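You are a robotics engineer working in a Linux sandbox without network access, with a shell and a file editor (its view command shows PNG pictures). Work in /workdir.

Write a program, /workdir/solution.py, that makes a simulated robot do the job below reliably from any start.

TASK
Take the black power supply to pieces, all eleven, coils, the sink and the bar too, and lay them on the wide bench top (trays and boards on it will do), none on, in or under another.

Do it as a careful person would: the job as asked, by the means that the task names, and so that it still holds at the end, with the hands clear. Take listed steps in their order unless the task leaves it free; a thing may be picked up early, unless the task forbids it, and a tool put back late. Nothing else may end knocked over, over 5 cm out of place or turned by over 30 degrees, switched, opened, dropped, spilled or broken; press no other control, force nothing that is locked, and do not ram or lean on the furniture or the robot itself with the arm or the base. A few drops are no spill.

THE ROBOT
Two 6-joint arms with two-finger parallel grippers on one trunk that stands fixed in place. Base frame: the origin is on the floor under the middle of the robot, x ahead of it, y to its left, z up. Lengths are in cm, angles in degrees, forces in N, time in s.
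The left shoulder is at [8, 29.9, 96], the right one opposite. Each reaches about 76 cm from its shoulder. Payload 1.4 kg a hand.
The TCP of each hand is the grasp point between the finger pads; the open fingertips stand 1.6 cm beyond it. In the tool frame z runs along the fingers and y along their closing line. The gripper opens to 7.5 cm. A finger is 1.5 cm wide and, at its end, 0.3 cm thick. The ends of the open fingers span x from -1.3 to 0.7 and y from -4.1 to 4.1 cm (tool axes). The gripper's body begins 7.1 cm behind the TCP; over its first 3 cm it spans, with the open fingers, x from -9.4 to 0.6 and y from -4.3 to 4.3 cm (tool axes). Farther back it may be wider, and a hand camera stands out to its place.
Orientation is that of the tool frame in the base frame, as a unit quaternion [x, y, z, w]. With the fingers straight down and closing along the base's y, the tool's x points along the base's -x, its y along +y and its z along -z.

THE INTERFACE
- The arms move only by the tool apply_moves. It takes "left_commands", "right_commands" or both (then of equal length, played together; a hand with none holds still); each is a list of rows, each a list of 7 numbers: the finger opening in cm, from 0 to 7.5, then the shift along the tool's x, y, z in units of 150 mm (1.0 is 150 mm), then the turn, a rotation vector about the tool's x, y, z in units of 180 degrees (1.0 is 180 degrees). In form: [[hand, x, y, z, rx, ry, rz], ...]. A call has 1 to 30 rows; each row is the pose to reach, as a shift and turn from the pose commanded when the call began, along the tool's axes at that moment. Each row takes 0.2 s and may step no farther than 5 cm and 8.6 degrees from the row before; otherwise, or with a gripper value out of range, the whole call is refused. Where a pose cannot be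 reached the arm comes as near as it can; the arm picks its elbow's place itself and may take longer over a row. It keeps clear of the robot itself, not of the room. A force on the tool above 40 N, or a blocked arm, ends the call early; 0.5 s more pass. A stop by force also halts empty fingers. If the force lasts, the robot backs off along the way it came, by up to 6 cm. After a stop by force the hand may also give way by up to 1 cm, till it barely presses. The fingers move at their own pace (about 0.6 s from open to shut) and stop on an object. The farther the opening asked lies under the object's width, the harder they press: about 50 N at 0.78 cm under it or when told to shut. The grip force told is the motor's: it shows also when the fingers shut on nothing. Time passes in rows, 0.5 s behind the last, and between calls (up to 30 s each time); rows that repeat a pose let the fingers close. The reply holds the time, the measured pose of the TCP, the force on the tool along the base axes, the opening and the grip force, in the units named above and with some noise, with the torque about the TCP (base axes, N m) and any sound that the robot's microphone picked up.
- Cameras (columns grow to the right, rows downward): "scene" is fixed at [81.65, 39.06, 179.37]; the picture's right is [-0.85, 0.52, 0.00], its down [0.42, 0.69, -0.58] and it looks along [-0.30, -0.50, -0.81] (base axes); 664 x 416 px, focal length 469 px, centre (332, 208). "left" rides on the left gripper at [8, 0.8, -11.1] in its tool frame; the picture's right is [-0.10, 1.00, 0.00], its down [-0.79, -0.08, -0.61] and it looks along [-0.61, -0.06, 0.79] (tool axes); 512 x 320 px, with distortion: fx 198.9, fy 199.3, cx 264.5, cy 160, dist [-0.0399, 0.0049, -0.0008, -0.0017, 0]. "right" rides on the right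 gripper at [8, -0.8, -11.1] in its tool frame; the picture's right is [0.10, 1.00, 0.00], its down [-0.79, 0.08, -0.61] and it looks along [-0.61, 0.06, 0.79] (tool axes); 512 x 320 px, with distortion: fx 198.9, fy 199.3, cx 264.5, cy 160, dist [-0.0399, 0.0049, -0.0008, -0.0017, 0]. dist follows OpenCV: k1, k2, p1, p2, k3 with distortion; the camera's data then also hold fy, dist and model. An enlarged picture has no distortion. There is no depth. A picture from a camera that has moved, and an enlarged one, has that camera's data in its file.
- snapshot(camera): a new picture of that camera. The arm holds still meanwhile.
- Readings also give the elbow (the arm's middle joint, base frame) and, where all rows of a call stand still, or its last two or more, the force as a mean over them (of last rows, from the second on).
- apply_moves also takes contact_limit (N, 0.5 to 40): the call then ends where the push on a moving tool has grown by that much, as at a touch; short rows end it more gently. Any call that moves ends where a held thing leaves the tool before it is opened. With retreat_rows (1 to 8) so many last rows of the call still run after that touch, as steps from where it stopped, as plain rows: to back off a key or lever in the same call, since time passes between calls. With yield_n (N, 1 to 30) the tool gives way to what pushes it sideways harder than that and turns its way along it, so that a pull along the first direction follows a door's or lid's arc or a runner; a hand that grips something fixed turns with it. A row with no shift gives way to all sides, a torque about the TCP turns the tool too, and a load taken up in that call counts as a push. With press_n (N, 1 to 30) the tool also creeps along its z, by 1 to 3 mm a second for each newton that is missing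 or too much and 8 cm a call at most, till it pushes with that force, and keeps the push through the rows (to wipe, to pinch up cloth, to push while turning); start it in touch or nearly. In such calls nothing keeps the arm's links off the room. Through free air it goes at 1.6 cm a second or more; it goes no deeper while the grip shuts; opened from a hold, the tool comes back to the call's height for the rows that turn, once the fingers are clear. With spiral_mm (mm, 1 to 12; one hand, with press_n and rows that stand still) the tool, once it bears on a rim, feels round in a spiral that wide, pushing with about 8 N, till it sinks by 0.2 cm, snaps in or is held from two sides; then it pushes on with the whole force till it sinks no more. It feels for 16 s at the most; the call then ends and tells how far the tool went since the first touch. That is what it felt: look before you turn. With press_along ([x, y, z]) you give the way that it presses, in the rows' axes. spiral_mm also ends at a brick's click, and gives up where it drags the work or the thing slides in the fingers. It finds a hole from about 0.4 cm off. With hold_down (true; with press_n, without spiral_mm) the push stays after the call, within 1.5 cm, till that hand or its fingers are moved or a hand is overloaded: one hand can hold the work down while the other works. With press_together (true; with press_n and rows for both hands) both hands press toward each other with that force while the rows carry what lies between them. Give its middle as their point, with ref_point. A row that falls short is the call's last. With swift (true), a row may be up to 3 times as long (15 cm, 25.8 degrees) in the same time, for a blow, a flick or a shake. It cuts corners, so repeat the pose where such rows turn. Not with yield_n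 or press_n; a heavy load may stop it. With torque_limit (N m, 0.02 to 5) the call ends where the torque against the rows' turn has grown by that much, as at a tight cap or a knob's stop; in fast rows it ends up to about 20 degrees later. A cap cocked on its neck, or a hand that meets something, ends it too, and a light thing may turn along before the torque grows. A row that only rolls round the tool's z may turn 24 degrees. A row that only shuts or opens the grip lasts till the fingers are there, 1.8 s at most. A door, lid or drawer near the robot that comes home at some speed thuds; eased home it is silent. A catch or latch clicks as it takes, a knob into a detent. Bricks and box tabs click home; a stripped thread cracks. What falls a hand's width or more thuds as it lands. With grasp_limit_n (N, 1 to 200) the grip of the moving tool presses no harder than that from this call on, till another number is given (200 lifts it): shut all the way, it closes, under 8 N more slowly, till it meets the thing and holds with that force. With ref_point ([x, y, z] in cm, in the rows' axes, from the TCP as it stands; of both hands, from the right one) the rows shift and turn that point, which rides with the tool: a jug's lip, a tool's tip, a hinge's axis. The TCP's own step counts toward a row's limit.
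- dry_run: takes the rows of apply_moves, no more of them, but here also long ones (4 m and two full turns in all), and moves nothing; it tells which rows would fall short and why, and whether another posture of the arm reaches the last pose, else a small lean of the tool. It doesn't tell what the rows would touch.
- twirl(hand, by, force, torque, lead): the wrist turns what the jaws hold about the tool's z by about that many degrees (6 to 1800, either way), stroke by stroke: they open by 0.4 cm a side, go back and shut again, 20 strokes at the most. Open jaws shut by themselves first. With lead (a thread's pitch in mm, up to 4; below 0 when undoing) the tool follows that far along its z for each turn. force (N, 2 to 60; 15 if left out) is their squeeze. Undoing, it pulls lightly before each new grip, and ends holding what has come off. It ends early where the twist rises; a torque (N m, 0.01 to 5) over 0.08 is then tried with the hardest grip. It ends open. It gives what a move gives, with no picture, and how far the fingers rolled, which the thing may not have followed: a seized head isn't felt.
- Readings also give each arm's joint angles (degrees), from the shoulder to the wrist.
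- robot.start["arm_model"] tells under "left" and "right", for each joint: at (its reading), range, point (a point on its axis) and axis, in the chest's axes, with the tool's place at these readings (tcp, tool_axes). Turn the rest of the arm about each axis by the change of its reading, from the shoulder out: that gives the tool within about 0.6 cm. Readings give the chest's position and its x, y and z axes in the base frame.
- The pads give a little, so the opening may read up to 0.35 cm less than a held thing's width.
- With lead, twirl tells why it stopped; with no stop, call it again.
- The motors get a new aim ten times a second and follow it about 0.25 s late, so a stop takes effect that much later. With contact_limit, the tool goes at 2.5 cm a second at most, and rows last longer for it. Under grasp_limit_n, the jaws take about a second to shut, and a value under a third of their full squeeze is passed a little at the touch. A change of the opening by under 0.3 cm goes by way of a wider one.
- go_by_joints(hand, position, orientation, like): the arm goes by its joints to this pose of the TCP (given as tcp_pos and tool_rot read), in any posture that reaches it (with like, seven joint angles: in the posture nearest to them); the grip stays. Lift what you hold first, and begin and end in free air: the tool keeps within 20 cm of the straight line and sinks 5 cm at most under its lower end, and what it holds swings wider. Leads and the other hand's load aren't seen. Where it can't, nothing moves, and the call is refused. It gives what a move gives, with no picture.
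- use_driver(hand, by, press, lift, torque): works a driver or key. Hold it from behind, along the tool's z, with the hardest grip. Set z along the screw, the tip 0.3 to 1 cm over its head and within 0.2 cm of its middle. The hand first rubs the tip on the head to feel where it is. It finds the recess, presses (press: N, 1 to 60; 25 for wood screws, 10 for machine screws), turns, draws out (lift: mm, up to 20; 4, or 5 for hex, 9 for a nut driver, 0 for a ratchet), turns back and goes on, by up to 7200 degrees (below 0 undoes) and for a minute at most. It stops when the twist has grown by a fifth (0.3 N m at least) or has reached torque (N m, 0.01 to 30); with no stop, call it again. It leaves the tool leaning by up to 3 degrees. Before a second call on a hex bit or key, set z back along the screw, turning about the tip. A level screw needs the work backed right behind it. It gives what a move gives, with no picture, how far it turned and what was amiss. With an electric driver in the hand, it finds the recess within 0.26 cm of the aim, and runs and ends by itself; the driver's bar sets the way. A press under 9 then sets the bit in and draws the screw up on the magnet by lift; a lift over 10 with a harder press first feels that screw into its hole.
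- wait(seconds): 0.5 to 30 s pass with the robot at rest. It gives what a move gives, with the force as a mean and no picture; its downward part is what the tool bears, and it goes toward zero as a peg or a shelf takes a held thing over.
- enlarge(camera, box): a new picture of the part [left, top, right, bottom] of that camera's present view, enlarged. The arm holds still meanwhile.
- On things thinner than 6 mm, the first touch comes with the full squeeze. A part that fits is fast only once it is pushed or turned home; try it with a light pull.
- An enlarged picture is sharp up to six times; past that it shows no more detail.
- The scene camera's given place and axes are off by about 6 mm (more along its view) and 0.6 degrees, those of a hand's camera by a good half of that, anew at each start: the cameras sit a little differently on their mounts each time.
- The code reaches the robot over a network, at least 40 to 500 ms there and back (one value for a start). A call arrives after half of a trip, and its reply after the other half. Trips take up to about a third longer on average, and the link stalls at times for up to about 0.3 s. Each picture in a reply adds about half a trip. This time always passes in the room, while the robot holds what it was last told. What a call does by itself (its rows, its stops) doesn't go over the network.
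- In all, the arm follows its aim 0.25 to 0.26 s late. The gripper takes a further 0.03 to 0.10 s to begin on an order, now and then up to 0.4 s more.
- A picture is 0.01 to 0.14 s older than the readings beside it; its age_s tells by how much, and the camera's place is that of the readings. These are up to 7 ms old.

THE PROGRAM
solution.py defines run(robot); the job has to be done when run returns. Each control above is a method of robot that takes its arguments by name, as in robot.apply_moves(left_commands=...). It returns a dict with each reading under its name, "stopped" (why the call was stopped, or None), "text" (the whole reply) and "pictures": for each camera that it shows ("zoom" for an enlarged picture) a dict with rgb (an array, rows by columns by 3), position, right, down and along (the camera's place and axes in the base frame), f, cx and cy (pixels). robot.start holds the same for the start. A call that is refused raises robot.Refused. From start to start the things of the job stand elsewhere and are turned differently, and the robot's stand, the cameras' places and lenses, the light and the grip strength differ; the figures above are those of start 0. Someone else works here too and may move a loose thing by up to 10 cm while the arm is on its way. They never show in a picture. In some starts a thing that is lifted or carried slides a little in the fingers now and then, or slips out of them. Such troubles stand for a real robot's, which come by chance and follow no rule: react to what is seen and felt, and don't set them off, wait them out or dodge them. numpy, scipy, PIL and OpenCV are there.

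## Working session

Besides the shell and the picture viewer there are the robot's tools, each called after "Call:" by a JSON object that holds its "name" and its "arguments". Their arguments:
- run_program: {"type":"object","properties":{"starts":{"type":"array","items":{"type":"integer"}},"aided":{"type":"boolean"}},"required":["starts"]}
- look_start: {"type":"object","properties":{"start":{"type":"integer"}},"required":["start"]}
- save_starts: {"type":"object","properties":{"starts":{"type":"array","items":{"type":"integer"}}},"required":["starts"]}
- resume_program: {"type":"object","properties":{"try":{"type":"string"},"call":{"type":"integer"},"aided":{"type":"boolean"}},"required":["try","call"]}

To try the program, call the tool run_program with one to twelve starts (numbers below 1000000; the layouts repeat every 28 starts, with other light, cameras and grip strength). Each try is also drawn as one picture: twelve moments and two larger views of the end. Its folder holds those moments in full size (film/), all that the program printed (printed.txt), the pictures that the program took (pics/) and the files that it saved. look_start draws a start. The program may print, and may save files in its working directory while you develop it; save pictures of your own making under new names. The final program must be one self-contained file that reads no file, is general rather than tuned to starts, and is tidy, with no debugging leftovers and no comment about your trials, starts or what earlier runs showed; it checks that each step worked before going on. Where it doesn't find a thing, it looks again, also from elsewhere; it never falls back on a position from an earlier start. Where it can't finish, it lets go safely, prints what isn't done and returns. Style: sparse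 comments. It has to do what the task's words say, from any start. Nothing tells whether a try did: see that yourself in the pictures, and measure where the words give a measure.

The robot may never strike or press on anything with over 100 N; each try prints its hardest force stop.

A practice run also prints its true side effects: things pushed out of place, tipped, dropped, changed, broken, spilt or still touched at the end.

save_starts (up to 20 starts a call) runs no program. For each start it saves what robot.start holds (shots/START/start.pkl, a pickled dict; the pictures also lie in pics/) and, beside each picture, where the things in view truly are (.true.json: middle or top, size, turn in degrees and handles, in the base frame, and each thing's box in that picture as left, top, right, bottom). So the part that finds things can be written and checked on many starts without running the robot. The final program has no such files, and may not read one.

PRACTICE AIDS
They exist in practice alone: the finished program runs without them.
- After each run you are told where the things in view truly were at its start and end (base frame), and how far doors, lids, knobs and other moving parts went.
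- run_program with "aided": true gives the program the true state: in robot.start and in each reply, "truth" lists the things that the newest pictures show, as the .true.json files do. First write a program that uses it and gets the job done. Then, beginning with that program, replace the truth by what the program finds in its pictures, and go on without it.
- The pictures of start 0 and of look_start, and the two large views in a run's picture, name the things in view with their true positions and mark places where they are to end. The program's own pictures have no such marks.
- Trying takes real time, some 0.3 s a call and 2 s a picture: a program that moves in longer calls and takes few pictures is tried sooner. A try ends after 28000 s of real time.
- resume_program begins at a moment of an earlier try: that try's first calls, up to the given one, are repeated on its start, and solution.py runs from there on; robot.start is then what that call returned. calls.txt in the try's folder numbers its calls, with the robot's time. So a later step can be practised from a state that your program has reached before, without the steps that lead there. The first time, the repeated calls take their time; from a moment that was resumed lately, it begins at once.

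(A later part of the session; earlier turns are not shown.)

```bash
cd /workdir && cat src/d_job.py
```

```text
STEPS = ["far screw", "near screw", "hood", "fan", "bar", "sink", "coils", "second coil", "core", "board"]
# The finger pads' place in the supply's frame, the hand's turn against it, its leans, its opening, the piece's width.
GRIPS = {
    "fan": ((-3.1, -5.5, 6.3), 0, (15, 20), 4.2, 2.4),
    "bar": ((4.3, -3.6, 6.3), 90, (20, 24), 5.2, 3.8),
    "sink": ((4.2, 2.0, 4.8), 90, (20, 24, 28, 32, 36), 2.5, 1.15),
    "coils": ((4.3, -3.5, 3.8), 90, (20, 24), 6.0, 4.7),
    "core": ((4.3, -3.6, 3.8), 90, (20, 24), 5.2, 3.7),
    "board": ((0, 2.0, 3.1), 90, (22, 26, 30), 4.8, 3.3),
}
# Ways up that clear the tabs of the chassis.
WAYS_OUT = {"coils": [(0, 0.2, 4.3), (0, 0.7, 5.3)], "board": [(0, -1, 4.5)]}
# Where the right hand holds the supply down, from which ways, and how hard.
ON_BOARD = ((5.8, 2, 1.0), (177, 170, 163), 15)
ON_FLOOR = ((4.3, -3.55, 0.2), (154, 160), 22)
HOLDER_ROOM = (0, 22, -16, 9, 0, 1)
TAB = (0, 0, 10.0)
WALL = (2.5, -6.9, 7.7)
CARRY_Z = BENCH_Z + 10.8
SCREW_HOLDS = 850
FOUND = 0.45
# Swing and tilt of the three views that a place is searched from.
SIDES = ((-65, 33), (50, 28), (10, 10))


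def carried_points(p, R, load, width):
    """Points of the load and of the lower part of the hand, from the TCP."""
    axes, size = box_axes(load)
    body = load[0] + lattice(*[(0, s, 2 if abs(a[2]) > 0.7 else 7) for a, s in zip(axes, size)]) @ axes
    tool = np.vstack([hand_points(w, 1.5) for w in (width / 2, width + 1.6)]) @ R.T
    return body - p, np.unique(tool[tool[:, 2] < 11], axis=0)


def grips_on(hull, parts, play):
    """Grips across a thing's faces, some askew: the TCP, the tool's axes, the width, the opening and a merit."""
    grips = []
    for box, k in itertools.product([hull] + parts * (len(parts) > 1), range(3)):
        axes, (width, *size) = (np.roll(v, -k, 0) for v in box_axes(box))
        if width > 6.9:
            continue
        half = np.array(size) / 2
        steps = np.maximum(half[:, None] - [0.1, 0.8, 1.5, 9], 0)
        places = np.array(list(itertools.product(*[np.unique([-s, s]) for s in steps])))
        pads, inset = box.mean(0) + places @ axes[1:], (half - np.abs(places)).min(1)
        solid = box_distance(pads + np.array([[-0.5], [0.5]])[..., None] * width * axes[0], parts).max(0) < 0.2
        for side, skew in lattice((-1, 1, 2), (-40, 40, 5)):
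            square = np.c_[np.cross(side * axes[0], axes[1]), side * axes[0], axes[1]]
            Rs = square @ rot(1, range(0, 360, 15)) @ rot(0, skew)
            fine = solid & (inset > min(width / 2 * np.tan(np.radians(abs(skew))), max(half.min() - 0.5, 0.5)))
            for R in Rs[(Rs[:, 2, 2] < -0.1) & (Rs[:, 2, 0] > -0.5)]:
                opening = play + min(width + abs(skew) / 15, np.abs(axes @ R[:, 1]) @ [width, *size] + abs(skew) / 60)
                merits = (-2.5 * np.exp(-inset / 0.6) - norm((pads - hull.mean(0))[:, :2]) - abs(skew) / 10
                          - 2.5 * (1 + R[2, 2]) - 2 * abs(R[2, 1]))
                grips += [(pad - R @ PAD, R, width, min(opening, 7.5), m) for pad, m in zip(pads[fine], merits[fine])]
    return [np.array(v) for v in zip(*grips)]


class Job:
    def __init__(self, robot):
        self.belief = Filter()
        self.left, self.right = (Arm(robot, name, self.belief) for name in ("left", "right"))
        self.left.other, self.right.other = self.right, self.left
        self.bench = Bench()
        self.turned = dict.fromkeys(SCREWS, 0)
        self.work_pose = self.gap = self.holding = None
        self.loose, self.spotted, self.missing, self.failures = set(), set(), {}, dict.fromkeys(STEPS, 0)
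        self.astray, self.past, self.tried, self.set_down = {}, [], [], set()

    @property
    def todo(self):
        return [name for name in STEPS if name not in self.bench.laid and name not in self.missing]

    @property
    def seated(self):
        names = [name for name in self.todo if name not in self.astray]
        return [name for name in names if name != "second coil" or "coils" in names]

    @property
    def closed(self):
        return "hood" in self.todo

    def world(self, points):
        R, t = self.belief.supply
        return np.asarray(points, float) @ R.T + t

    def grip_pose(self, point, turn, lean, roll=0, part=PAD):
        R = hand(self.belief.x[44] + turn, lean, roll)
        return self.world(point) - R @ part, R

    def known(self):
        unseen = [corners((x - 5, x + 5, y - 5, y + 5, BENCH_Z, BENCH_Z + 4))
                  for name, (x, y, _) in self.missing.items() if name in self.set_down]
        return [self.world(corners(HOOD if self.closed else SHELL)), *self.bench.laid.values(), *unseen]

    def local(self, points):
        R, t = self.belief.supply
        return (points - t) @ R

    def from_supply(self, cam):
        R, t = self.belief.supply
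        return cam.into(R.T, -t @ R)

    def in_supply(self, point, within=1):
        return box_distance(point, self.known()[:1]) < within

    def on_bare_bench(self, box):
        middle, foreign = box.mean(0), self.bench.foreign(self.known(), 3)
        return on_bench(box) and middle[0] > self.bench.edge + 0.5 and not self.bench.at(foreign, middle)

    def seat(self, name):
        return self.world(BODIES[name].hull + BODIES[name].seat)

    def fixed(self):
        parts = [part for name in self.seated for part in BODIES[name].parts_in(self.seat(name))]
        return [self.world(corners(box)) for box in CHASSIS + SMALL_CAPS * ("board" in self.seated)] + parts

    def solids(self):
        return self.fixed() + list(self.bench.laid.values())

    # Looking

    def measure_hand(self, arm):
        for x, y in ((38, 40), (42, 33), (34, 46), (42, 48), (32, 36)):
            arm.travel([x, y * arm.sign, 93], hand(0, 4), 7.5)
            tip = measure_tips(arm, arm.enlarge([160, 80, 384, 220]))
            if tip is not None:
                arm.tip_seen = tip
                return
        raise Trouble("the fingertips cannot be made out")

    def sight(self, arm, reach=4, turn=8):
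        """Finds the supply in a new picture and corrects the filter; False where it isn't seen."""
        belief = self.belief
        pic = arm.photo(self.world(corners(SHELL)), 6 + 5 * reach).pic
        cam, image = belief.predict(arm, pic)[0], brightness(pic)
        turns = np.arange(-turn, turn + 1, 4 if turn < 20 else 6)
        spread = np.diag([1.5, 1.5, 1.5, 4, 4, 4]) ** 2
        if self.closed:
            score, matched = match_hood(cam, image, reach, turns, 0.15 if reach < 8 else 0.3)
            model, tries = HOOD_EDGES, [fit_hood(c, image, spread) for c in (matched, cam)]
        else:
            shape = open_supply([name for name in PIECES if name in self.seated])
            score, matched = match_shape(cam, shape, reach, turns, 0.4 if reach < 8 else 0.7)
            model = shape.edges(matched.c)
            tries = [fit_edges(c, image, model, spread, (10, 6, 3, 2, 2)) for c in (matched, cam)]
        seen, fits, info = max(tries, key=lambda fit: fit[1].sum())
        noise = np.linalg.inv(info + 1e-3 * np.eye(6))
        share = fits.sum() / max(seen.inside(seen.project(model[0])).sum(), 150)
        note('sight', arm.name[0], 'score %.2f share %.2f surprise %.1f' % (score, share, belief.surprise(arm, seen, noise)), seen.c - belief.predict(arm, pic)[0].c); keep(arm, pic, 'sight', seen=(seen.R, seen.c), todo=list(self.todo))  # DEV
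        if share < 0.3 or score < 0.28 and share < 0.6:
            return False
        if belief.surprise(arm, seen, noise) > 25:
            belief.loosen_supply(8, 30)
            if belief.surprise(arm, seen, noise) > 60:
                return False
        belief.update(arm, seen, noise)
        if not self.closed and not self.astray:
            self.past.append((seen, [corners(box) for box in shape.boxes + shape.screens]))
        return True

    def view(self, cam, name, others):
        past = [(self.from_supply(old), [self.world(box) for box in then]) for old, then in self.past]
        loose, body = list(self.bench.laid.values()) + others, BODIES[name]
        return View(cam, body, self.fixed(), loose, body.parts_in(self.seat(name)), past, self.bench)

    def find_supply(self, arm):
        guess = self.belief.x[42:].copy()
        for x, y in ((0, 0), (0, 15), (0, -15), (10, 0), (-10, 0)):
            self.belief.x[42:44] = guess[:2] + [x, y]
            self.belief.loosen_supply(10, 40)
            arm.travel(*arm.viewpoint(self.world(6 * UP), 38), 7.5)
            if self.sight(arm, 24 if self.closed else 15, 180 if self.closed else 48):
                return
        self.belief.x[42:] = guess
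        raise Trouble("the supply is not to be seen")

    def look(self, arm, swing=0):
        for _ in range(2):
            arm.travel(*arm.viewpoint(self.world(5 * UP), 27, swing), 7.5)
            if self.sight(arm):
                return
            self.find_supply(arm)
        raise Trouble("the supply cannot be made out")

    def memorize(self, sides):
        """Pictures of the supply, to tell later where a piece has fallen in it."""
        for side in sides:
            self.left.travel(*self.left.viewpoint(self.world(3 * UP), 36, *side), 7.5)
            self.sight(self.left)

    def survey(self, arm, y, x=None, swing=0):
        x = self.bench.edge + 15 if x is None else max(x, 32)
        arm.travel(*arm.viewpoint(np.array([x, y, BENCH_Z]), 43, swing), 7.5)
        pic = arm.enlarge([0, 0, 512, 320])
        self.bench.add_view(Camera(pic, *arm.camera_pose(pic)), self.known())
        keep(arm, pic, 'survey', known=self.known(), bare=self.bench.bare.copy())  # DEV

    def prepare(self):
        for arm in (self.right, self.left):
            self.measure_hand(arm)
        self.belief.x[42:] = 46, 10, -90
        self.find_supply(self.left)
        for swing in (-40, 0, 40):
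            self.look(self.left, swing)
        x, y = self.belief.x[42:44]
        for back, swing in ((4, 0), (10, 50), (18, -50), (26, 50)):
            if self.bench.edge is None:
                self.survey(self.left, y + 18, x - back, swing)
        if self.bench.edge is None:
            raise Trouble("the bench's edge is not to be seen")
        x = max(self.bench.edge + 10.3, 42)
        y = max(30 - np.sqrt(max(50.3 ** 2 - (x - 6) ** 2, 200)), 2)
        self.survey(self.left, y - 5, x)
        clutter = self.bench.distance(self.bench.seen & ~self.bench.bare & (self.bench.cells[..., 0] > x - 6))
        spots = np.array([(x, y + k) for k in (0, 3, -3, 6, 9, 12)])
        room = self.bench.at(clutter, spots)
        spot = spots[np.argmax(room >= min(8, room.max()))]
        self.work_pose = np.r_[spot, max(self.left.bearing(spot) - 80, -100)]
        cells = self.bench.cells[self.bench.bare & (self.bench.cells[..., 0] > self.bench.edge + 3.5)]
        area = np.sum((cells[:, 1] > spot[1] + 10) & (norm(cells[:, :2] - [6, 30]) < 56)) * Bench.STEP ** 2
        self.gap = np.interp(area, (450, 750), (1.8, 2.8))
        note('area', area, self.gap)  # DEV
        note('edge', self.bench.edge, 'work', self.work_pose, room)  # DEV

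    # Handling

    def park(self, arm):
        arm.travel([28, 38 * arm.sign, 100], hand(0, 5))

    def hover(self, arm, grip, opening):
        """Brings the hand over a grip on the supply, and looks once more from there."""
        p, R = self.grip_pose(*grip)
        p = p + (FREE_AIR - lowest(p, R)) * UP
        arm.travel(p, arm.leaned(p, R), opening)
        before = self.grip_pose(*grip)[0]
        if not self.sight(arm, 3) or norm(self.grip_pose(*grip)[0] - before) > 2:
            raise Trouble("the supply has moved")
        return self.grip_pose(*grip)

    def descend(self, arm, p, R, up=UP):
        arm.move([(p + 3 * up, R)], step=2)
        arm.settle(p + 3 * up, R)
        arm.approach(p, R, step=1, hold=1, contact_limit=15)
        if norm(arm.pose()[0] - p) > 1.1 or arm.settle(p, R) > 0.8:
            note('short by', self.belief.supply[0].T @ (arm.pose()[0] - p), to_rv(arm.pose()[1] @ R.T), arm.get('ft_force'), arm.get('joint angles'), arm.other.get('joint angles')); keep(arm, arm.enlarge([0, 0, 512, 320]), 'short')  # DEV
            raise Trouble("something is in the hand's way")

    def close_on(self, arm, width, slack=0.45):
        arm.grip(0)
        if abs(arm.width - width) > slack:
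            raise Trouble("the grip missed")

    def check_hold(self, arm, width, stop):
        if arm.width < max(width - 0.5, 0.1) or "left the tool" in (stop or ""):
            raise Trouble("it slipped")

    def let_go(self, arm):
        arm.grip(arm.width + 1.6)
        arm.load = None
        arm.rise()

    def choose_grip(self, arms, tip, turns, leans, ways):
        """The most upright grip that can be taken along every way (a turn and a shift)."""
        best = (-np.inf,)
        for rank, arm in enumerate(arms):
            for turn in turns:
                for lean in leans:
                    p, R = self.grip_pose(tip, turn, lean)
                    margin = arm.margin(np.array([p + by for _, by in ways]), np.array([rz(a) @ R for a, _ in ways]))
                    merit = min(margin.min(), 12) - lean / 20 - 4 * rank
                    if margin.min() > 0 and merit > best[0]:
                        best = merit, arm, (tip, turn, lean)
        if len(best) == 1:
            raise Trouble("the supply is out of reach")
        return best[1:]

    def arrange(self):
        """Slides the supply to where both arms can work on it."""
        for _ in range(4):
            self.look(self.left)
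            miss = self.work_pose - self.belief.x[42:]
            miss[2] = wrap(miss[2])
            if norm(miss[:2]) < 2.2 and abs(miss[2]) < 7:
                return
            tip = TAB if self.closed else WALL
            lever = self.world(tip) - self.world(np.zeros(3))
            ways = [(t * miss[2], np.r_[t * miss[:2], 0] + rz(t * miss[2]) @ lever - lever)
                    for t in np.linspace(0, 1, 6)]
            above = [(a, by + 3.5 * UP) for a, by in (ways[0], ways[-1])]
            arm, grip = self.choose_grip([self.left, self.right], tip, range(0, 360, 90 if self.closed else 180),
                                         range(0 if self.closed else 20, 61, 10), ways + above)
            note('slide', arm.name, grip, miss)  # DEV
            if arm is self.right:
                self.park(self.left)
                self.look(arm)
            width = 3.15 if grip[1] % 180 else 0.25
            p, R = self.hover(arm, grip, width + 2)
            self.descend(arm, p, R)
            self.close_on(arm, width)
            relief = (8 if self.closed else 2) * UP
            way = [braced(p + by, rz(a) @ R, arm.sign, relief) for a, by in ways]
            arm.move([(*way[0], 0.6), *way[1:], (p + ways[-1][1], rz(miss[2]) @ R, 0.6)], step=1.2, turn=5, hold=2)
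            there, turned = arm.pose()
            angle = to_rv(turned @ R.T)[2]
            self.belief.x[42:] += np.r_[(there - p + lever - rz(angle) @ lever)[:2], angle]
< truncated lines 309-685 >
...entre, 6)
        for swing, tilt in SIDES:
            arm.travel(*arm.viewpoint(centre, 21 + half, swing * arm.sign, tilt), 7.5)
            tied = beside and self.sight(arm)
            cam = arm.photo(centre + corners((-half, half, -half, half, -2, 3)))
            cams.append((cam.into(*self.belief.supply), tied))
        if beside and not any(tied for _, tied in cams):
            self.find_supply(arm)
            raise Trouble("the supply has moved")
        cams, play = [self.from_supply(cam) for cam, _ in cams], 0.35 if all(tied for _, tied in cams) else 1
        score, box = search_hood(cams, centre) if name == "hood" else (0, None)
        if score < 0.52:
            views = [self.view(cam, name, others) for cam in cams]
            if name == "coils" and "second coil" in self.astray and not others:
                score, box = search_coils(views, self.solids(), centre, reach, play)
            else:
                score, box = search(body, views, self.solids() + others, centre, reach, play)
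        note('seek', name, arm.name, centre, reach, '%.2f' % score, box.mean(0), box_axes(box)[0][:, 2]); [keep(arm, c.pic, 'seek', boxes=body.parts_in(box), args=(name, c.R, c.c, self.solids() + others, centre, reach), play=play) for c in cams]  # DEV
        return score, box

    def candidates(self, arm, name, centres, others):
        """Rough finds about these places: a clear one at once, the two best of the rest at the end."""
        found = []
        for centre in centres:
            centre[0] = np.clip(centre[0], max(self.bench.edge + 5, 32), self.bench.edge + 28)
            if norm(centre[:2] - [6, 30 * arm.sign]) < 70:
                found.append(self.seek(arm, name, centre, 13, others))
                if found[-1][0] > 1:
                    yield found.pop()
        yield from [f for f in sorted(found, key=lambda f: -f[0])[:2] if f[0] > FOUND / 2]

    def find(self, arm, name, others):
        """Seeks the piece from where it was last known back to the supply, then all round; its box or None."""
        if name in self.spotted | self.set_down:
            score, box = self.seek(arm, name, self.astray[name], 4, others)
            if score > (0.6 * FOUND if name in self.set_down and self.on_bare_bench(box) else 2 * FOUND):
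                return box
        last, guess = np.r_[self.astray[name][:2], BENCH_Z + 3], (FOUND / 3, None)
        home = last if name in self.set_down else self.world(3 * UP)
        line = np.linspace(home, last, int(norm(last - home) / 16 + 1.55))[::-1]
        for centres in (line, last + 18 * rz(np.arange(0, 360, 60))[..., 0]):
            for first, rough in self.candidates(arm, name, centres, others):
                score, box = self.seek(arm, name, rough.mean(0), 4, others)
                likely = name not in self.set_down if self.in_supply(box.mean(0)) else self.on_bare_bench(box)
                if score > (FOUND if likely else 2 * FOUND):
                    return box
                if likely and norm((box - rough).mean(0)) < 2.5 and (first + score) / 2 > guess[0]:
                    guess = (first + score) / 2, box
            if guess[0] > 0.8 * FOUND:
                break
        return guess[1]

    def work_free(self, arm, box):
        """Raises what is held a little, to the side where it clears the tabs of the chassis."""
        (p, R), slack, width = arm.aim(), arm.lag(), arm.width
        points = self.local(BODIES[arm.load].rim @ box_axes(box)[0] + box.mean(0)) + np.outer(range(2, 9), UP)[:, None]
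        walls = [corners(wall) for wall in CHASSIS]
        aside = max(lattice((0, 0, 1), (-2, 2, 9), (0, 0, 1)),
                    key=lambda by: min(box_distance(points + by, walls).min(), 0.5) - 0.1 * norm(by))
        aside = self.belief.supply[0] @ aside
        way = [(p + by, R) for by in (UP, 2 * UP + aside, 3.3 * UP + aside)]
        self.check_hold(arm, width, arm.move(way, step=0.6, hold=1))
        note('free', aside, arm.lag() - slack, arm.get('ft_force'), arm.width)  # DEV
        if arm.lag() - slack > 2.4:
            arm.move([(p, R)], step=0.6)
            arm.load = None
            raise Trouble("it is stuck")
        return aside

    def come_over(self, arm, name, box, others, p, R):
        """Brings the hand above p; gives the shift of the piece's box as it is seen from there."""
        top, middle = p + max(max(FREE_AIR, box[:, 2].max() + 2) - lowest(p, R), 0) * UP, self.local(box.mean(0))
        arm.travel(top, arm.leaned(top, R), 7.5)
        if name == "hood":
            return 0
        if self.in_supply(box.mean(0), 3) and self.sight(arm, 3):
            return self.world(middle) - box.mean(0)
        return self.register(arm, name, box, others, 1)[1]

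    def plan_push(self, arm, body, box, obstacles):
        """A level stroke of the shut fingers that shoves a thing toward bare bench: start, end, tool axes; or None."""
        field, parts, middle = Field(obstacles, box.mean(0), 20), body.parts_in(box), box.mean(0)
        clutter = self.bench.foreign(self.known() + [box], 4)
        room, fingers = self.bench.room(self.known()), hand_points(0, 1)
        inner, steps, best = body.inner @ box_axes(box)[0] + middle, np.arange(-7, 11, 0.5), (-np.inf,)
        for angle in self.belief.x[44] + np.arange(0, 360, 30):
            ahead, aside, _ = rz(angle).T
            moved = inner + np.outer(range(20), ahead)[:, None]
            need = np.argmax(np.r_[self.bench.at(room, moved).min(1) > 2, True])
            free = np.argmax(np.r_[self.bench.at(clutter, moved).max(1) > BENCH_Z + 5, True]) - 2
            jam = field.sunk(moved[:need + 1] + 0.3 * UP)
            free, jam = min(free, np.argmax(np.r_[jam > jam[0] + 0.02, True]) + 2), jam.max()
            if ahead[0] < -0.45 or free < 2:
                continue
            for turn, lean, offset, depth in lattice((0, 270, 4), (0, 45, 4), (-0.4, 0.4, 5), (-0.25, 0.3, 3)):
                R = hand(angle + turn, lean)
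                touch = middle + offset * body.size.max() * aside + depth * np.ptp(box[:, 2]) * UP
                line = touch + np.outer(steps, ahead) - R @ TIP
                points = line[:, None] + fingers @ R.T
                apart = box_distance(points, parts).min(1)
                start = np.argmax(apart < 0.45) - 1
                if apart.min() > -0.45 or start < 0:
                    continue
                down = points[start] + np.outer(range(8), UP)[:, None]
                spare = min(field.at(down).min(), box_distance(down, parts).min())
                clear = (field.at(points) > 0.2) & (points[..., 2] > self.bench.at(clutter, points))
                length = min(np.argmin(np.r_[clear[start:].all(1), False]) / 2 - 1.5, need + 1, free, 11)
                p, end = line[start], line[start] + (length + 1) * ahead
                merit = (length - 1.3 * need - 25 * jam - 4 * abs(offset) - 2 * depth - 7 * np.exp(-spare / 0.3)
                         - 4 * sum(norm(p - q) < 2 for q, _ in self.tried))
                if (spare > 0.1 and length > 1 and merit > best[0]
                        and arm.margin(np.array([p, p + 3 * UP, end]), np.array([R] * 3)).min() > 2):
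                    best = merit, p, end, R
        return best[1:] or None

    def push(self, arm, name, box, others):
        """Shoves a piece that gives no grip; False where that cannot be done either."""
        plan = self.plan_push(arm, BODIES[name], box, self.solids() + others)
        if plan is None:
            return False
        start, end, R = plan
        self.tried.append((start, R))
        note('push', name, self.local(start), self.local(end), self.belief.supply[0].T @ R[:, 2])  # DEV
        self.park(arm.other)
        shift = self.come_over(arm, name, box, others, start + 3 * UP, R)
        arm.grip(0)
        self.descend(arm, start + shift, R)
        arm.approach(end + shift, R, step=0.5, contact_limit=14)
        there = arm.pose()[0]
        arm.approach(there + unit(start - end) * 0.7 + 0.3 * UP, R, step=0.7)
        self.astray[name] = box.mean(0) + there - start
        self.spotted.discard(name)
        self.failures[name] += 1
        self.belief.loosen_supply(2, 6)
        return True

    def best_pick(self, arms, name, box, others):
        """An arm and its grip, or None. The second arm and narrow openings are for when nothing else is good."""
        best = (-np.inf, None)
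        for (spare, play), arm in itertools.product(((0.05, 1.4), (-0.1, 0.8)), arms):
            if best[0] < -5:
                plan = self.plan_pick(arm, box, BODIES[name].parts_in(box), self.solids() + others, spare, play)
                if plan and plan[0] - arms.index(arm) > best[0]:
                    best = plan[0] - arms.index(arm), (arm, plan)
        return best[1]

    def pick_up(self, arm, plan, name, box, others):
        _, p, R, up, width, opening = plan
        self.tried.append((p, R))
        note('pick', name, arm.name, '%.1f' % plan[0], 'pad', p + R @ PAD - box.mean(0), 'along', R[:, 2], 'close', R[:, 1], 'up', up, '%.1f %.1f' % (width, opening))  # DEV
        shift = self.come_over(arm, name, box, others, p + 3 * up, R)
        p, box = p + shift, box + shift
        arm.grip(opening + 0.8 * (name == "hood"))
        self.descend(arm, p, R, up)
        arm.grip(0)
        if not 0.45 * width < arm.width < opening - 0.2:
            raise Trouble("the grip missed")
        arm.load, (p, R) = name, arm.pose()
        self.spotted.clear()
        self.set_down.discard(name)
        if name == "hood":
            self.lift(arm, p, R, box - UP, [2 * up])
        else:
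            swing = min(p[2] - norm(box - p).max() * np.clip(3.2 - np.trace(levelling(box, -R[:, 2])), 0, 1),
                        box[:, 2].min(), lowest(p, R) + 2)
            self.lift(arm, p, R, swing * UP[None], [self.work_free(arm, box)])
        self.bench.laid.update({"the other coil": others[0]} if others else {})
        try:
            self.lay(arm, p, R, box)
        finally:
            self.bench.laid.pop("the other coil", None)
        self.tried.clear()
        self.confirm(arm, name)
        self.park(arm)

    def put_off(self, name):
        self.missing[name] = self.astray.pop(name)
        self.tried.clear()

    def recover(self):
        """Finds what is astray, and moves a piece of it that does not lie apart on the bench."""
        side = np.mean(list(self.astray.values()), 0)[1] - self.work_pose[1]
        seeker, boxes = self.left if side > -9 else self.right, {}
        self.park(seeker.other)
        for name in list(self.astray):
            box = self.find(seeker, name, list(boxes.values()))
            if box is None or self.failures[name] > 7:
                self.put_off(name)
            else:
                boxes[name], self.astray[name] = box, box.mean(0)
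                self.spotted.add(name)
        seats = [self.seat(name) for name in boxes]
        near = 1.8 if "hood" in boxes else 0.7
        if all(box_distance(box, seats).max() < near and self.failures[name] < 3 for name, box in boxes.items()):
            self.astray.clear()
            self.spotted.clear()
            return
        for name, box in sorted(boxes.items(), key=lambda item: -item[1][:, 2].max()):
            others = [b for n, b in boxes.items() if n != name and n in self.astray]
            taken = self.known() + others + [self.world(corners(HOLDER_ROOM))] * ("board" in self.seated)
            if on_bench(box) and self.bench.room(taken)[self.bench.cover(box)].min() > 0.7:
                self.bench.laid[name] = upright(box)
                del self.astray[name]
                continue
            first = self.right if name == "hood" else seeker
            shove = name != "hood" and self.failures[name] in (4, 6)
            pick = None if shove else self.best_pick([first, first.other], name, box, others)
            if pick and pick[0] is not seeker:
                self.park(seeker)
                box = self.seek(seeker.other, name, box.mean(0), 4, others)[1]
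                pick = self.best_pick([seeker.other], name, box, others)
                self.park(seeker.other)
            if pick:
                return self.pick_up(*pick, name, box, others)
            if on_bench(box) and np.trace(levelling(box)) > 2.985 and not self.in_supply(box.mean(0)):
                self.bench.laid[name] = upright(box)
                del self.astray[name]
        for name in self.astray:
            if self.push(seeker, name, boxes[name], [b for n, b in boxes.items() if n != name and n in self.astray]):
                return self.park(seeker)
        self.park(seeker)
        if self.astray:
            raise Trouble("it cannot be got at")

    def step(self):
        name = self.todo[0]
        if self.work_pose is None:
            self.prepare()
        elif self.astray:
            self.release()
            self.recover()
        elif name in SCREWS:
            self.unscrew(name)
        elif name == "hood":
            self.lift_hood()
        elif name == "second coil":
            self.part_coils()
        else:
            self.take_out(name)

    def back_off(self):
        """Puts down what a hand still holds, notes what may be astray, and takes both hands clear."""
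        name = self.todo[0] if self.todo else None
        if self.turned.get(name, 0) > SCREW_HOLDS:
            self.astray.setdefault(name, self.seat(name).mean(0))
        for arm in (self.left, self.right):
            if arm is self.right and self.holding:
                self.release()
                continue
            if arm.load:
                pair = arm.load == "coils" and not self.astray
                self.astray.update(dict.fromkeys(("coils", "second coil") if pair else [arm.load], arm.pose()[0]))
            if arm.opening == 0 and arm.width > 0.1:
                arm.move([arm.pose()], step=0.6)
                if arm.load:
                    arm.shift(-min(lowest(*arm.pose()) - BENCH_Z, 14) * UP, step=0.5, contact_limit=6)
            arm.load = None
            if arm.opening == 0:
                arm.grip(arm.width + 1.4)
            self.park(arm)

    def work(self):
        while self.todo and max(self.failures.values()) < 10:
            name = next(iter(self.astray), self.todo[0])
            try:
                self.step()
            except Exception as trouble:
                print(f"{name}: {trouble}")
                self.failures[name] += 1
                self.back_off()


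def run(robot):
    job = Job(robot)
    try:
        job.work()
        if job.missing:
            job.astray, job.missing, job.failures = job.missing, {}, dict.fromkeys(STEPS, 0)
            job.work()
        job.back_off()
    except Exception as trouble:
        print("The hands could not be taken clear:", trouble)
    left = job.todo + list(job.missing)
    print("Not done: " + ", ".join(left) if left else "Done.")
```

```bash
cd /workdir && sed -n 420,560p solution.py; wc -l runs/031_start207/calls.txt; cut -c1-260 runs/031_start207/calls.txt | tail -60
```

```text
        for leg in way:
            p, R = self.to_read(np.asarray(leg[0], float), leg[1])
            rv = to_rv(R0.T @ R)
            n = int(max(norm(p - p0) / (leg[2] if len(leg) > 2 else step), norm(rv) / turn)) + 1
            t = np.arange(1, n + 1)[:, None] / n
            ps += list(p0 + t * (p - p0))
            Rs += list(R0 @ from_rv(t * rv))
            p0, R0 = p, R
        return self.play(np.array(ps + [p0] * hold), np.array(Rs + [R0] * hold), opening, **options)

    def shift(self, by, **options):
        p, R = self.aim()
        return self.move([(p + by, R)], **options)

    def approach(self, p, R, **options):
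        """Moves so that the hand itself, with its present sag, ends at p, R."""
        (at, S), (aim, T) = self.pose(), self.aim()
        return self.move([(p + aim - at, T @ S.T @ R)], **options)

    def rise(self):
        p, R = self.aim()
        lacking = FREE_AIR - lowest(p, R)
        if lacking > 0.4:
            top = p + lacking * UP
            self.move([(p + min(lacking, 5) * UP, self.leaned(p + min(lacking, 5) * UP, R), 1.5),
                       (top, self.leaned(top, R))])

    def travel(self, p, R, opening=None):
        """The empty hand goes by the joints, above all that stands on the bench."""
        self.rise()
        start = inverse(*self.cmd, self.sign)[0]
        end, margin = inverse(*self.to_read(np.asarray(p, float), R), self.sign)
        if margin < -2:
            raise Trouble(f"the {self.name} arm cannot reach there")
        q = np.linspace(start, end, 200)
        ps, Rs = forward(q, self.sign)
        low = lowest(ps, Rs)
        sag = np.maximum(min(low[0], low[-1]) - low, 0)
        q[:, 1] -= np.degrees(sag / norm(ps[:, :2] - [6, 30 * self.sign]))
        ps, Rs = forward(q, self.sign)
        steps = np.maximum(norm(np.diff(ps, axis=0)) / 4.5, norm(to_rv(tr(Rs[:-1]) @ Rs[1:])) / 14)
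        length = np.r_[0, np.cumsum(steps + 1e-6)]
        t = np.linspace(0, 1, int(length[-1] * 1.1) + 3)[1:]
        rows = np.minimum(np.searchsorted(length, length[-1] * (t - np.sin(2 * np.pi * t) / 14)), 199)
        if self.play(ps[rows], Rs[rows], opening, swift=True):
            raise Trouble(f"the {self.name} arm was stopped on its way")
        if self.adrift:
            self.reply = self.robot.go_by_joints(hand=self.name, position=self.cmd[0].tolist(),
                                                 orientation=Rotation.from_matrix(self.cmd[1]).as_quat().tolist(),
                                                 like=self.get("joint angles").tolist())
            self.adrift = False

    def grip(self, opening, rows=1, **options):
        return self.play(np.array([self.cmd[0]] * rows), np.array([self.cmd[1]] * rows), opening, **options)

    def settle(self, p, R, within=0.1, tries=2):
        """Works off what friction and sag leave between the hand and p, R."""
        goal = self.to_read(np.asarray(p, float), R)
        for _ in range(tries):
            at = self.read()
            miss, twist = goal[0] - at[0], to_rv(goal[1] @ at[1].T)
            if norm(miss) < within and norm(twist) < 1:
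                break
            miss, twist = miss / max(1, norm(miss) / 1.5), twist / max(1, norm(twist) / 5)
            if self.play((self.cmd[0] + miss)[None], (from_rv(twist) @ self.cmd[1])[None]):
                break
        return norm(goal[0] - self.read()[0])

    def lag(self):
        """How far the hand hangs under its command."""
        return self.cmd[0][2] - self.read()[0][2]


def brightness(pic):
    return cv2.GaussianBlur(np.sqrt(pic["rgb"].astype(np.float32).mean(2) / 255), (0, 0), 0.6)


def outline(x0, x1, y0, y1, z, sign=0):
    c = np.array([(x0, y0, z), (x1, y0, z), (x1, y1, z), (x0, y1, z)], float)
    return [(c[i], c[(i + 1) % 4], sign) for i in range(4)]


def dots(edges, step=0.25):
    """Points along edges, with their direction and the sign of the step in brightness."""
    points, along, signs = [], [], []
    for a, b, sign in edges:
        a, b = np.array(a, float), np.array(b, float)
        n = max(2, int(norm(b - a) / step))
        points += list(a + (np.arange(n)[:, None] + 0.5) / n * (b - a))
        along += [unit(b - a)] * n
        signs += [sign] * n
    return np.array(points), np.array(along), np.array(signs)


def seek_edges(cam, image, model, reach, least=0.035):
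    points, along, signs = model
    u = cam.project(points)
    d = unit(cam.project(points + 0.05 * along) - u)
    n = np.c_[-d[:, 1], d[:, 0]]
    s = np.arange(-reach - 1, reach + 1.01, 0.5)
    line = u[:, None] + s[:, None] * n[:, None]
    profile = sum(map_coordinates(image, np.moveaxis(line + k * d[:, None], 2, 0)[::-1], order=1, mode="nearest")
                  for k in (-1, 0, 1)) / 3
    slope, s = profile[:, 2:] - profile[:, :-2], s[1:-1]
    slope = np.where(signs[:, None] == 0, np.abs(slope), slope * signs[:, None])
    j = np.clip(np.argmax(slope * np.exp(-0.3 * (s / reach) ** 2), 1), 1, len(s) - 2)
    a, b, c = (slope[np.arange(len(j)), j + k] for k in (-1, 0, 1))
    off = s[j] + 0.5 * np.clip(0.5 * (a - c) / np.minimum(a - 2 * b + c, -1e-6), -1, 1)
    return u + off[:, None] * n, n, (b > least) & cam.inside(u, 2)


def fit_edges(cam, image, model, spread, reaches=(12, 6, 3, 2, 2), least=0.035):
    """Moves the camera till the model's edges meet the picture's; gives the fit's information too."""
    points, start, prior = model[0], cam, np.linalg.inv(spread)
    for reach in reaches:
        found, n, ok = seek_edges(cam, image, model, reach, least)
        scale = max(0.4, reach / 4)
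        for _ in range(5):
            v = (points - cam.c) @ cam.R.T
            miss = ((cam.project(points) - found) * n).sum(1)
            a = np.c_[n, -(n * v[:, :2]).sum(1) / v[:, 2]] * cam.f / v[:, 2:] @ cam.R
            J = np.c_[-a, np.radians(np.cross(a, points - cam.c))]
            w = ok / (1 + (miss / scale) ** 2) ** 2 / (2 * scale) ** 2
            info = J.T @ (J * w[:, None])
            e = np.r_[cam.c - start.c, to_rv(cam.R.T @ start.R)]
            d = -np.linalg.solve(info + prior, J.T @ (w * miss) + prior @ e)
            cam = Camera(cam.pic, cam.R @ from_rv(d[3:]).T, cam.c + d[:3])
    miss = ((cam.project(points) - found) * n).sum(1)
    return cam, ok & (np.abs(miss) < 0.9), info


# The supply's own frame: origin under its middle, the fan's wall toward -y.
HOOD_TOP = 8.4
RATING = (-6.7, -2.08, -5.5, -1.28)
SCRAP = (2.16, 6.22, 3.29, 4.74)
LABELS = outline(*RATING, HOOD_TOP, -1) + outline(*SCRAP, HOOD_TOP, -1)
LABEL_EDGES, HOOD_EDGES = dots(LABELS), dots(LABELS + outline(-7.5, 7.5, -7, 7, HOOD_TOP, 1))
HOOD = (-7.5, 7.5, -7, 7, 0.3, 10.6)
SHELL = (-7.5, 7.5, -7, 7, 0, HOOD_TOP)
SCREWS = {"near screw": (5.0, -6.2), "far screw": (-5.0, 6.2)}
CHASSIS = [(-7.25, 7.25, -7, 7, 0, 0.2), (-7.25, 7.25, 6.8, 7, 0, 8.25), (1.1, 7.25, -7, -6.8, 0, 8.25),
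479 runs/031_start207/calls.txt
420 761.4 s apply_moves
421 763.4 s apply_moves
422 763.6 s enlarge
423 765.6 s apply_moves
424 766.6 s apply_moves
425 767.6 s apply_moves
426 768.5 s apply_moves
427 770.2 s apply_moves
428 774.3 s apply_moves
429 775.5 s apply_moves
430 778.8 s apply_moves
431 780.5 s apply_moves
432 783.2 s apply_moves
433 786.4 s apply_moves
434 786.6 s enlarge
435 789.6 s apply_moves
436 789.8 s enlarge
437 793.3 s apply_moves
438 793.5 s enlarge
439 797.3 s apply_moves
440 800.7 s apply_moves
441 800.9 s enlarge
442 804.0 s apply_moves
443 805.9 s apply_moves
444 806.1 s enlarge
445 808.2 s apply_moves
446 809.3 s apply_moves
447 810.2 s apply_moves
448 811.1 s apply_moves
449 812.9 s apply_moves
450 816.0 s apply_moves
451 817.1 s apply_moves
452 820.4 s apply_moves
453 822.4 s apply_moves
454 825.1 s apply_moves
455 828.2 s apply_moves
456 828.4 s enlarge
457 831.3 s apply_moves
458 831.5 s enlarge
459 835.3 s apply_moves
460 835.5 s enlarge
461 839.3 s apply_moves
462 842.4 s apply_moves
463 842.6 s enlarge
464 845.7 s apply_moves
465 847.6 s apply_moves
466 847.8 s enlarge
467 849.9 s apply_moves
468 850.8 s apply_moves
469 851.8 s apply_moves
470 852.7 s apply_moves
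471 854.4 s apply_moves
472 858.5 s apply_moves
473 859.6 s apply_moves
474 863.0 s apply_moves
475 864.7 s apply_moves
476 867.8 s apply_moves
477 869.0 s apply_moves
478 870.1 s apply_moves
479 871.2 s apply_moves
```

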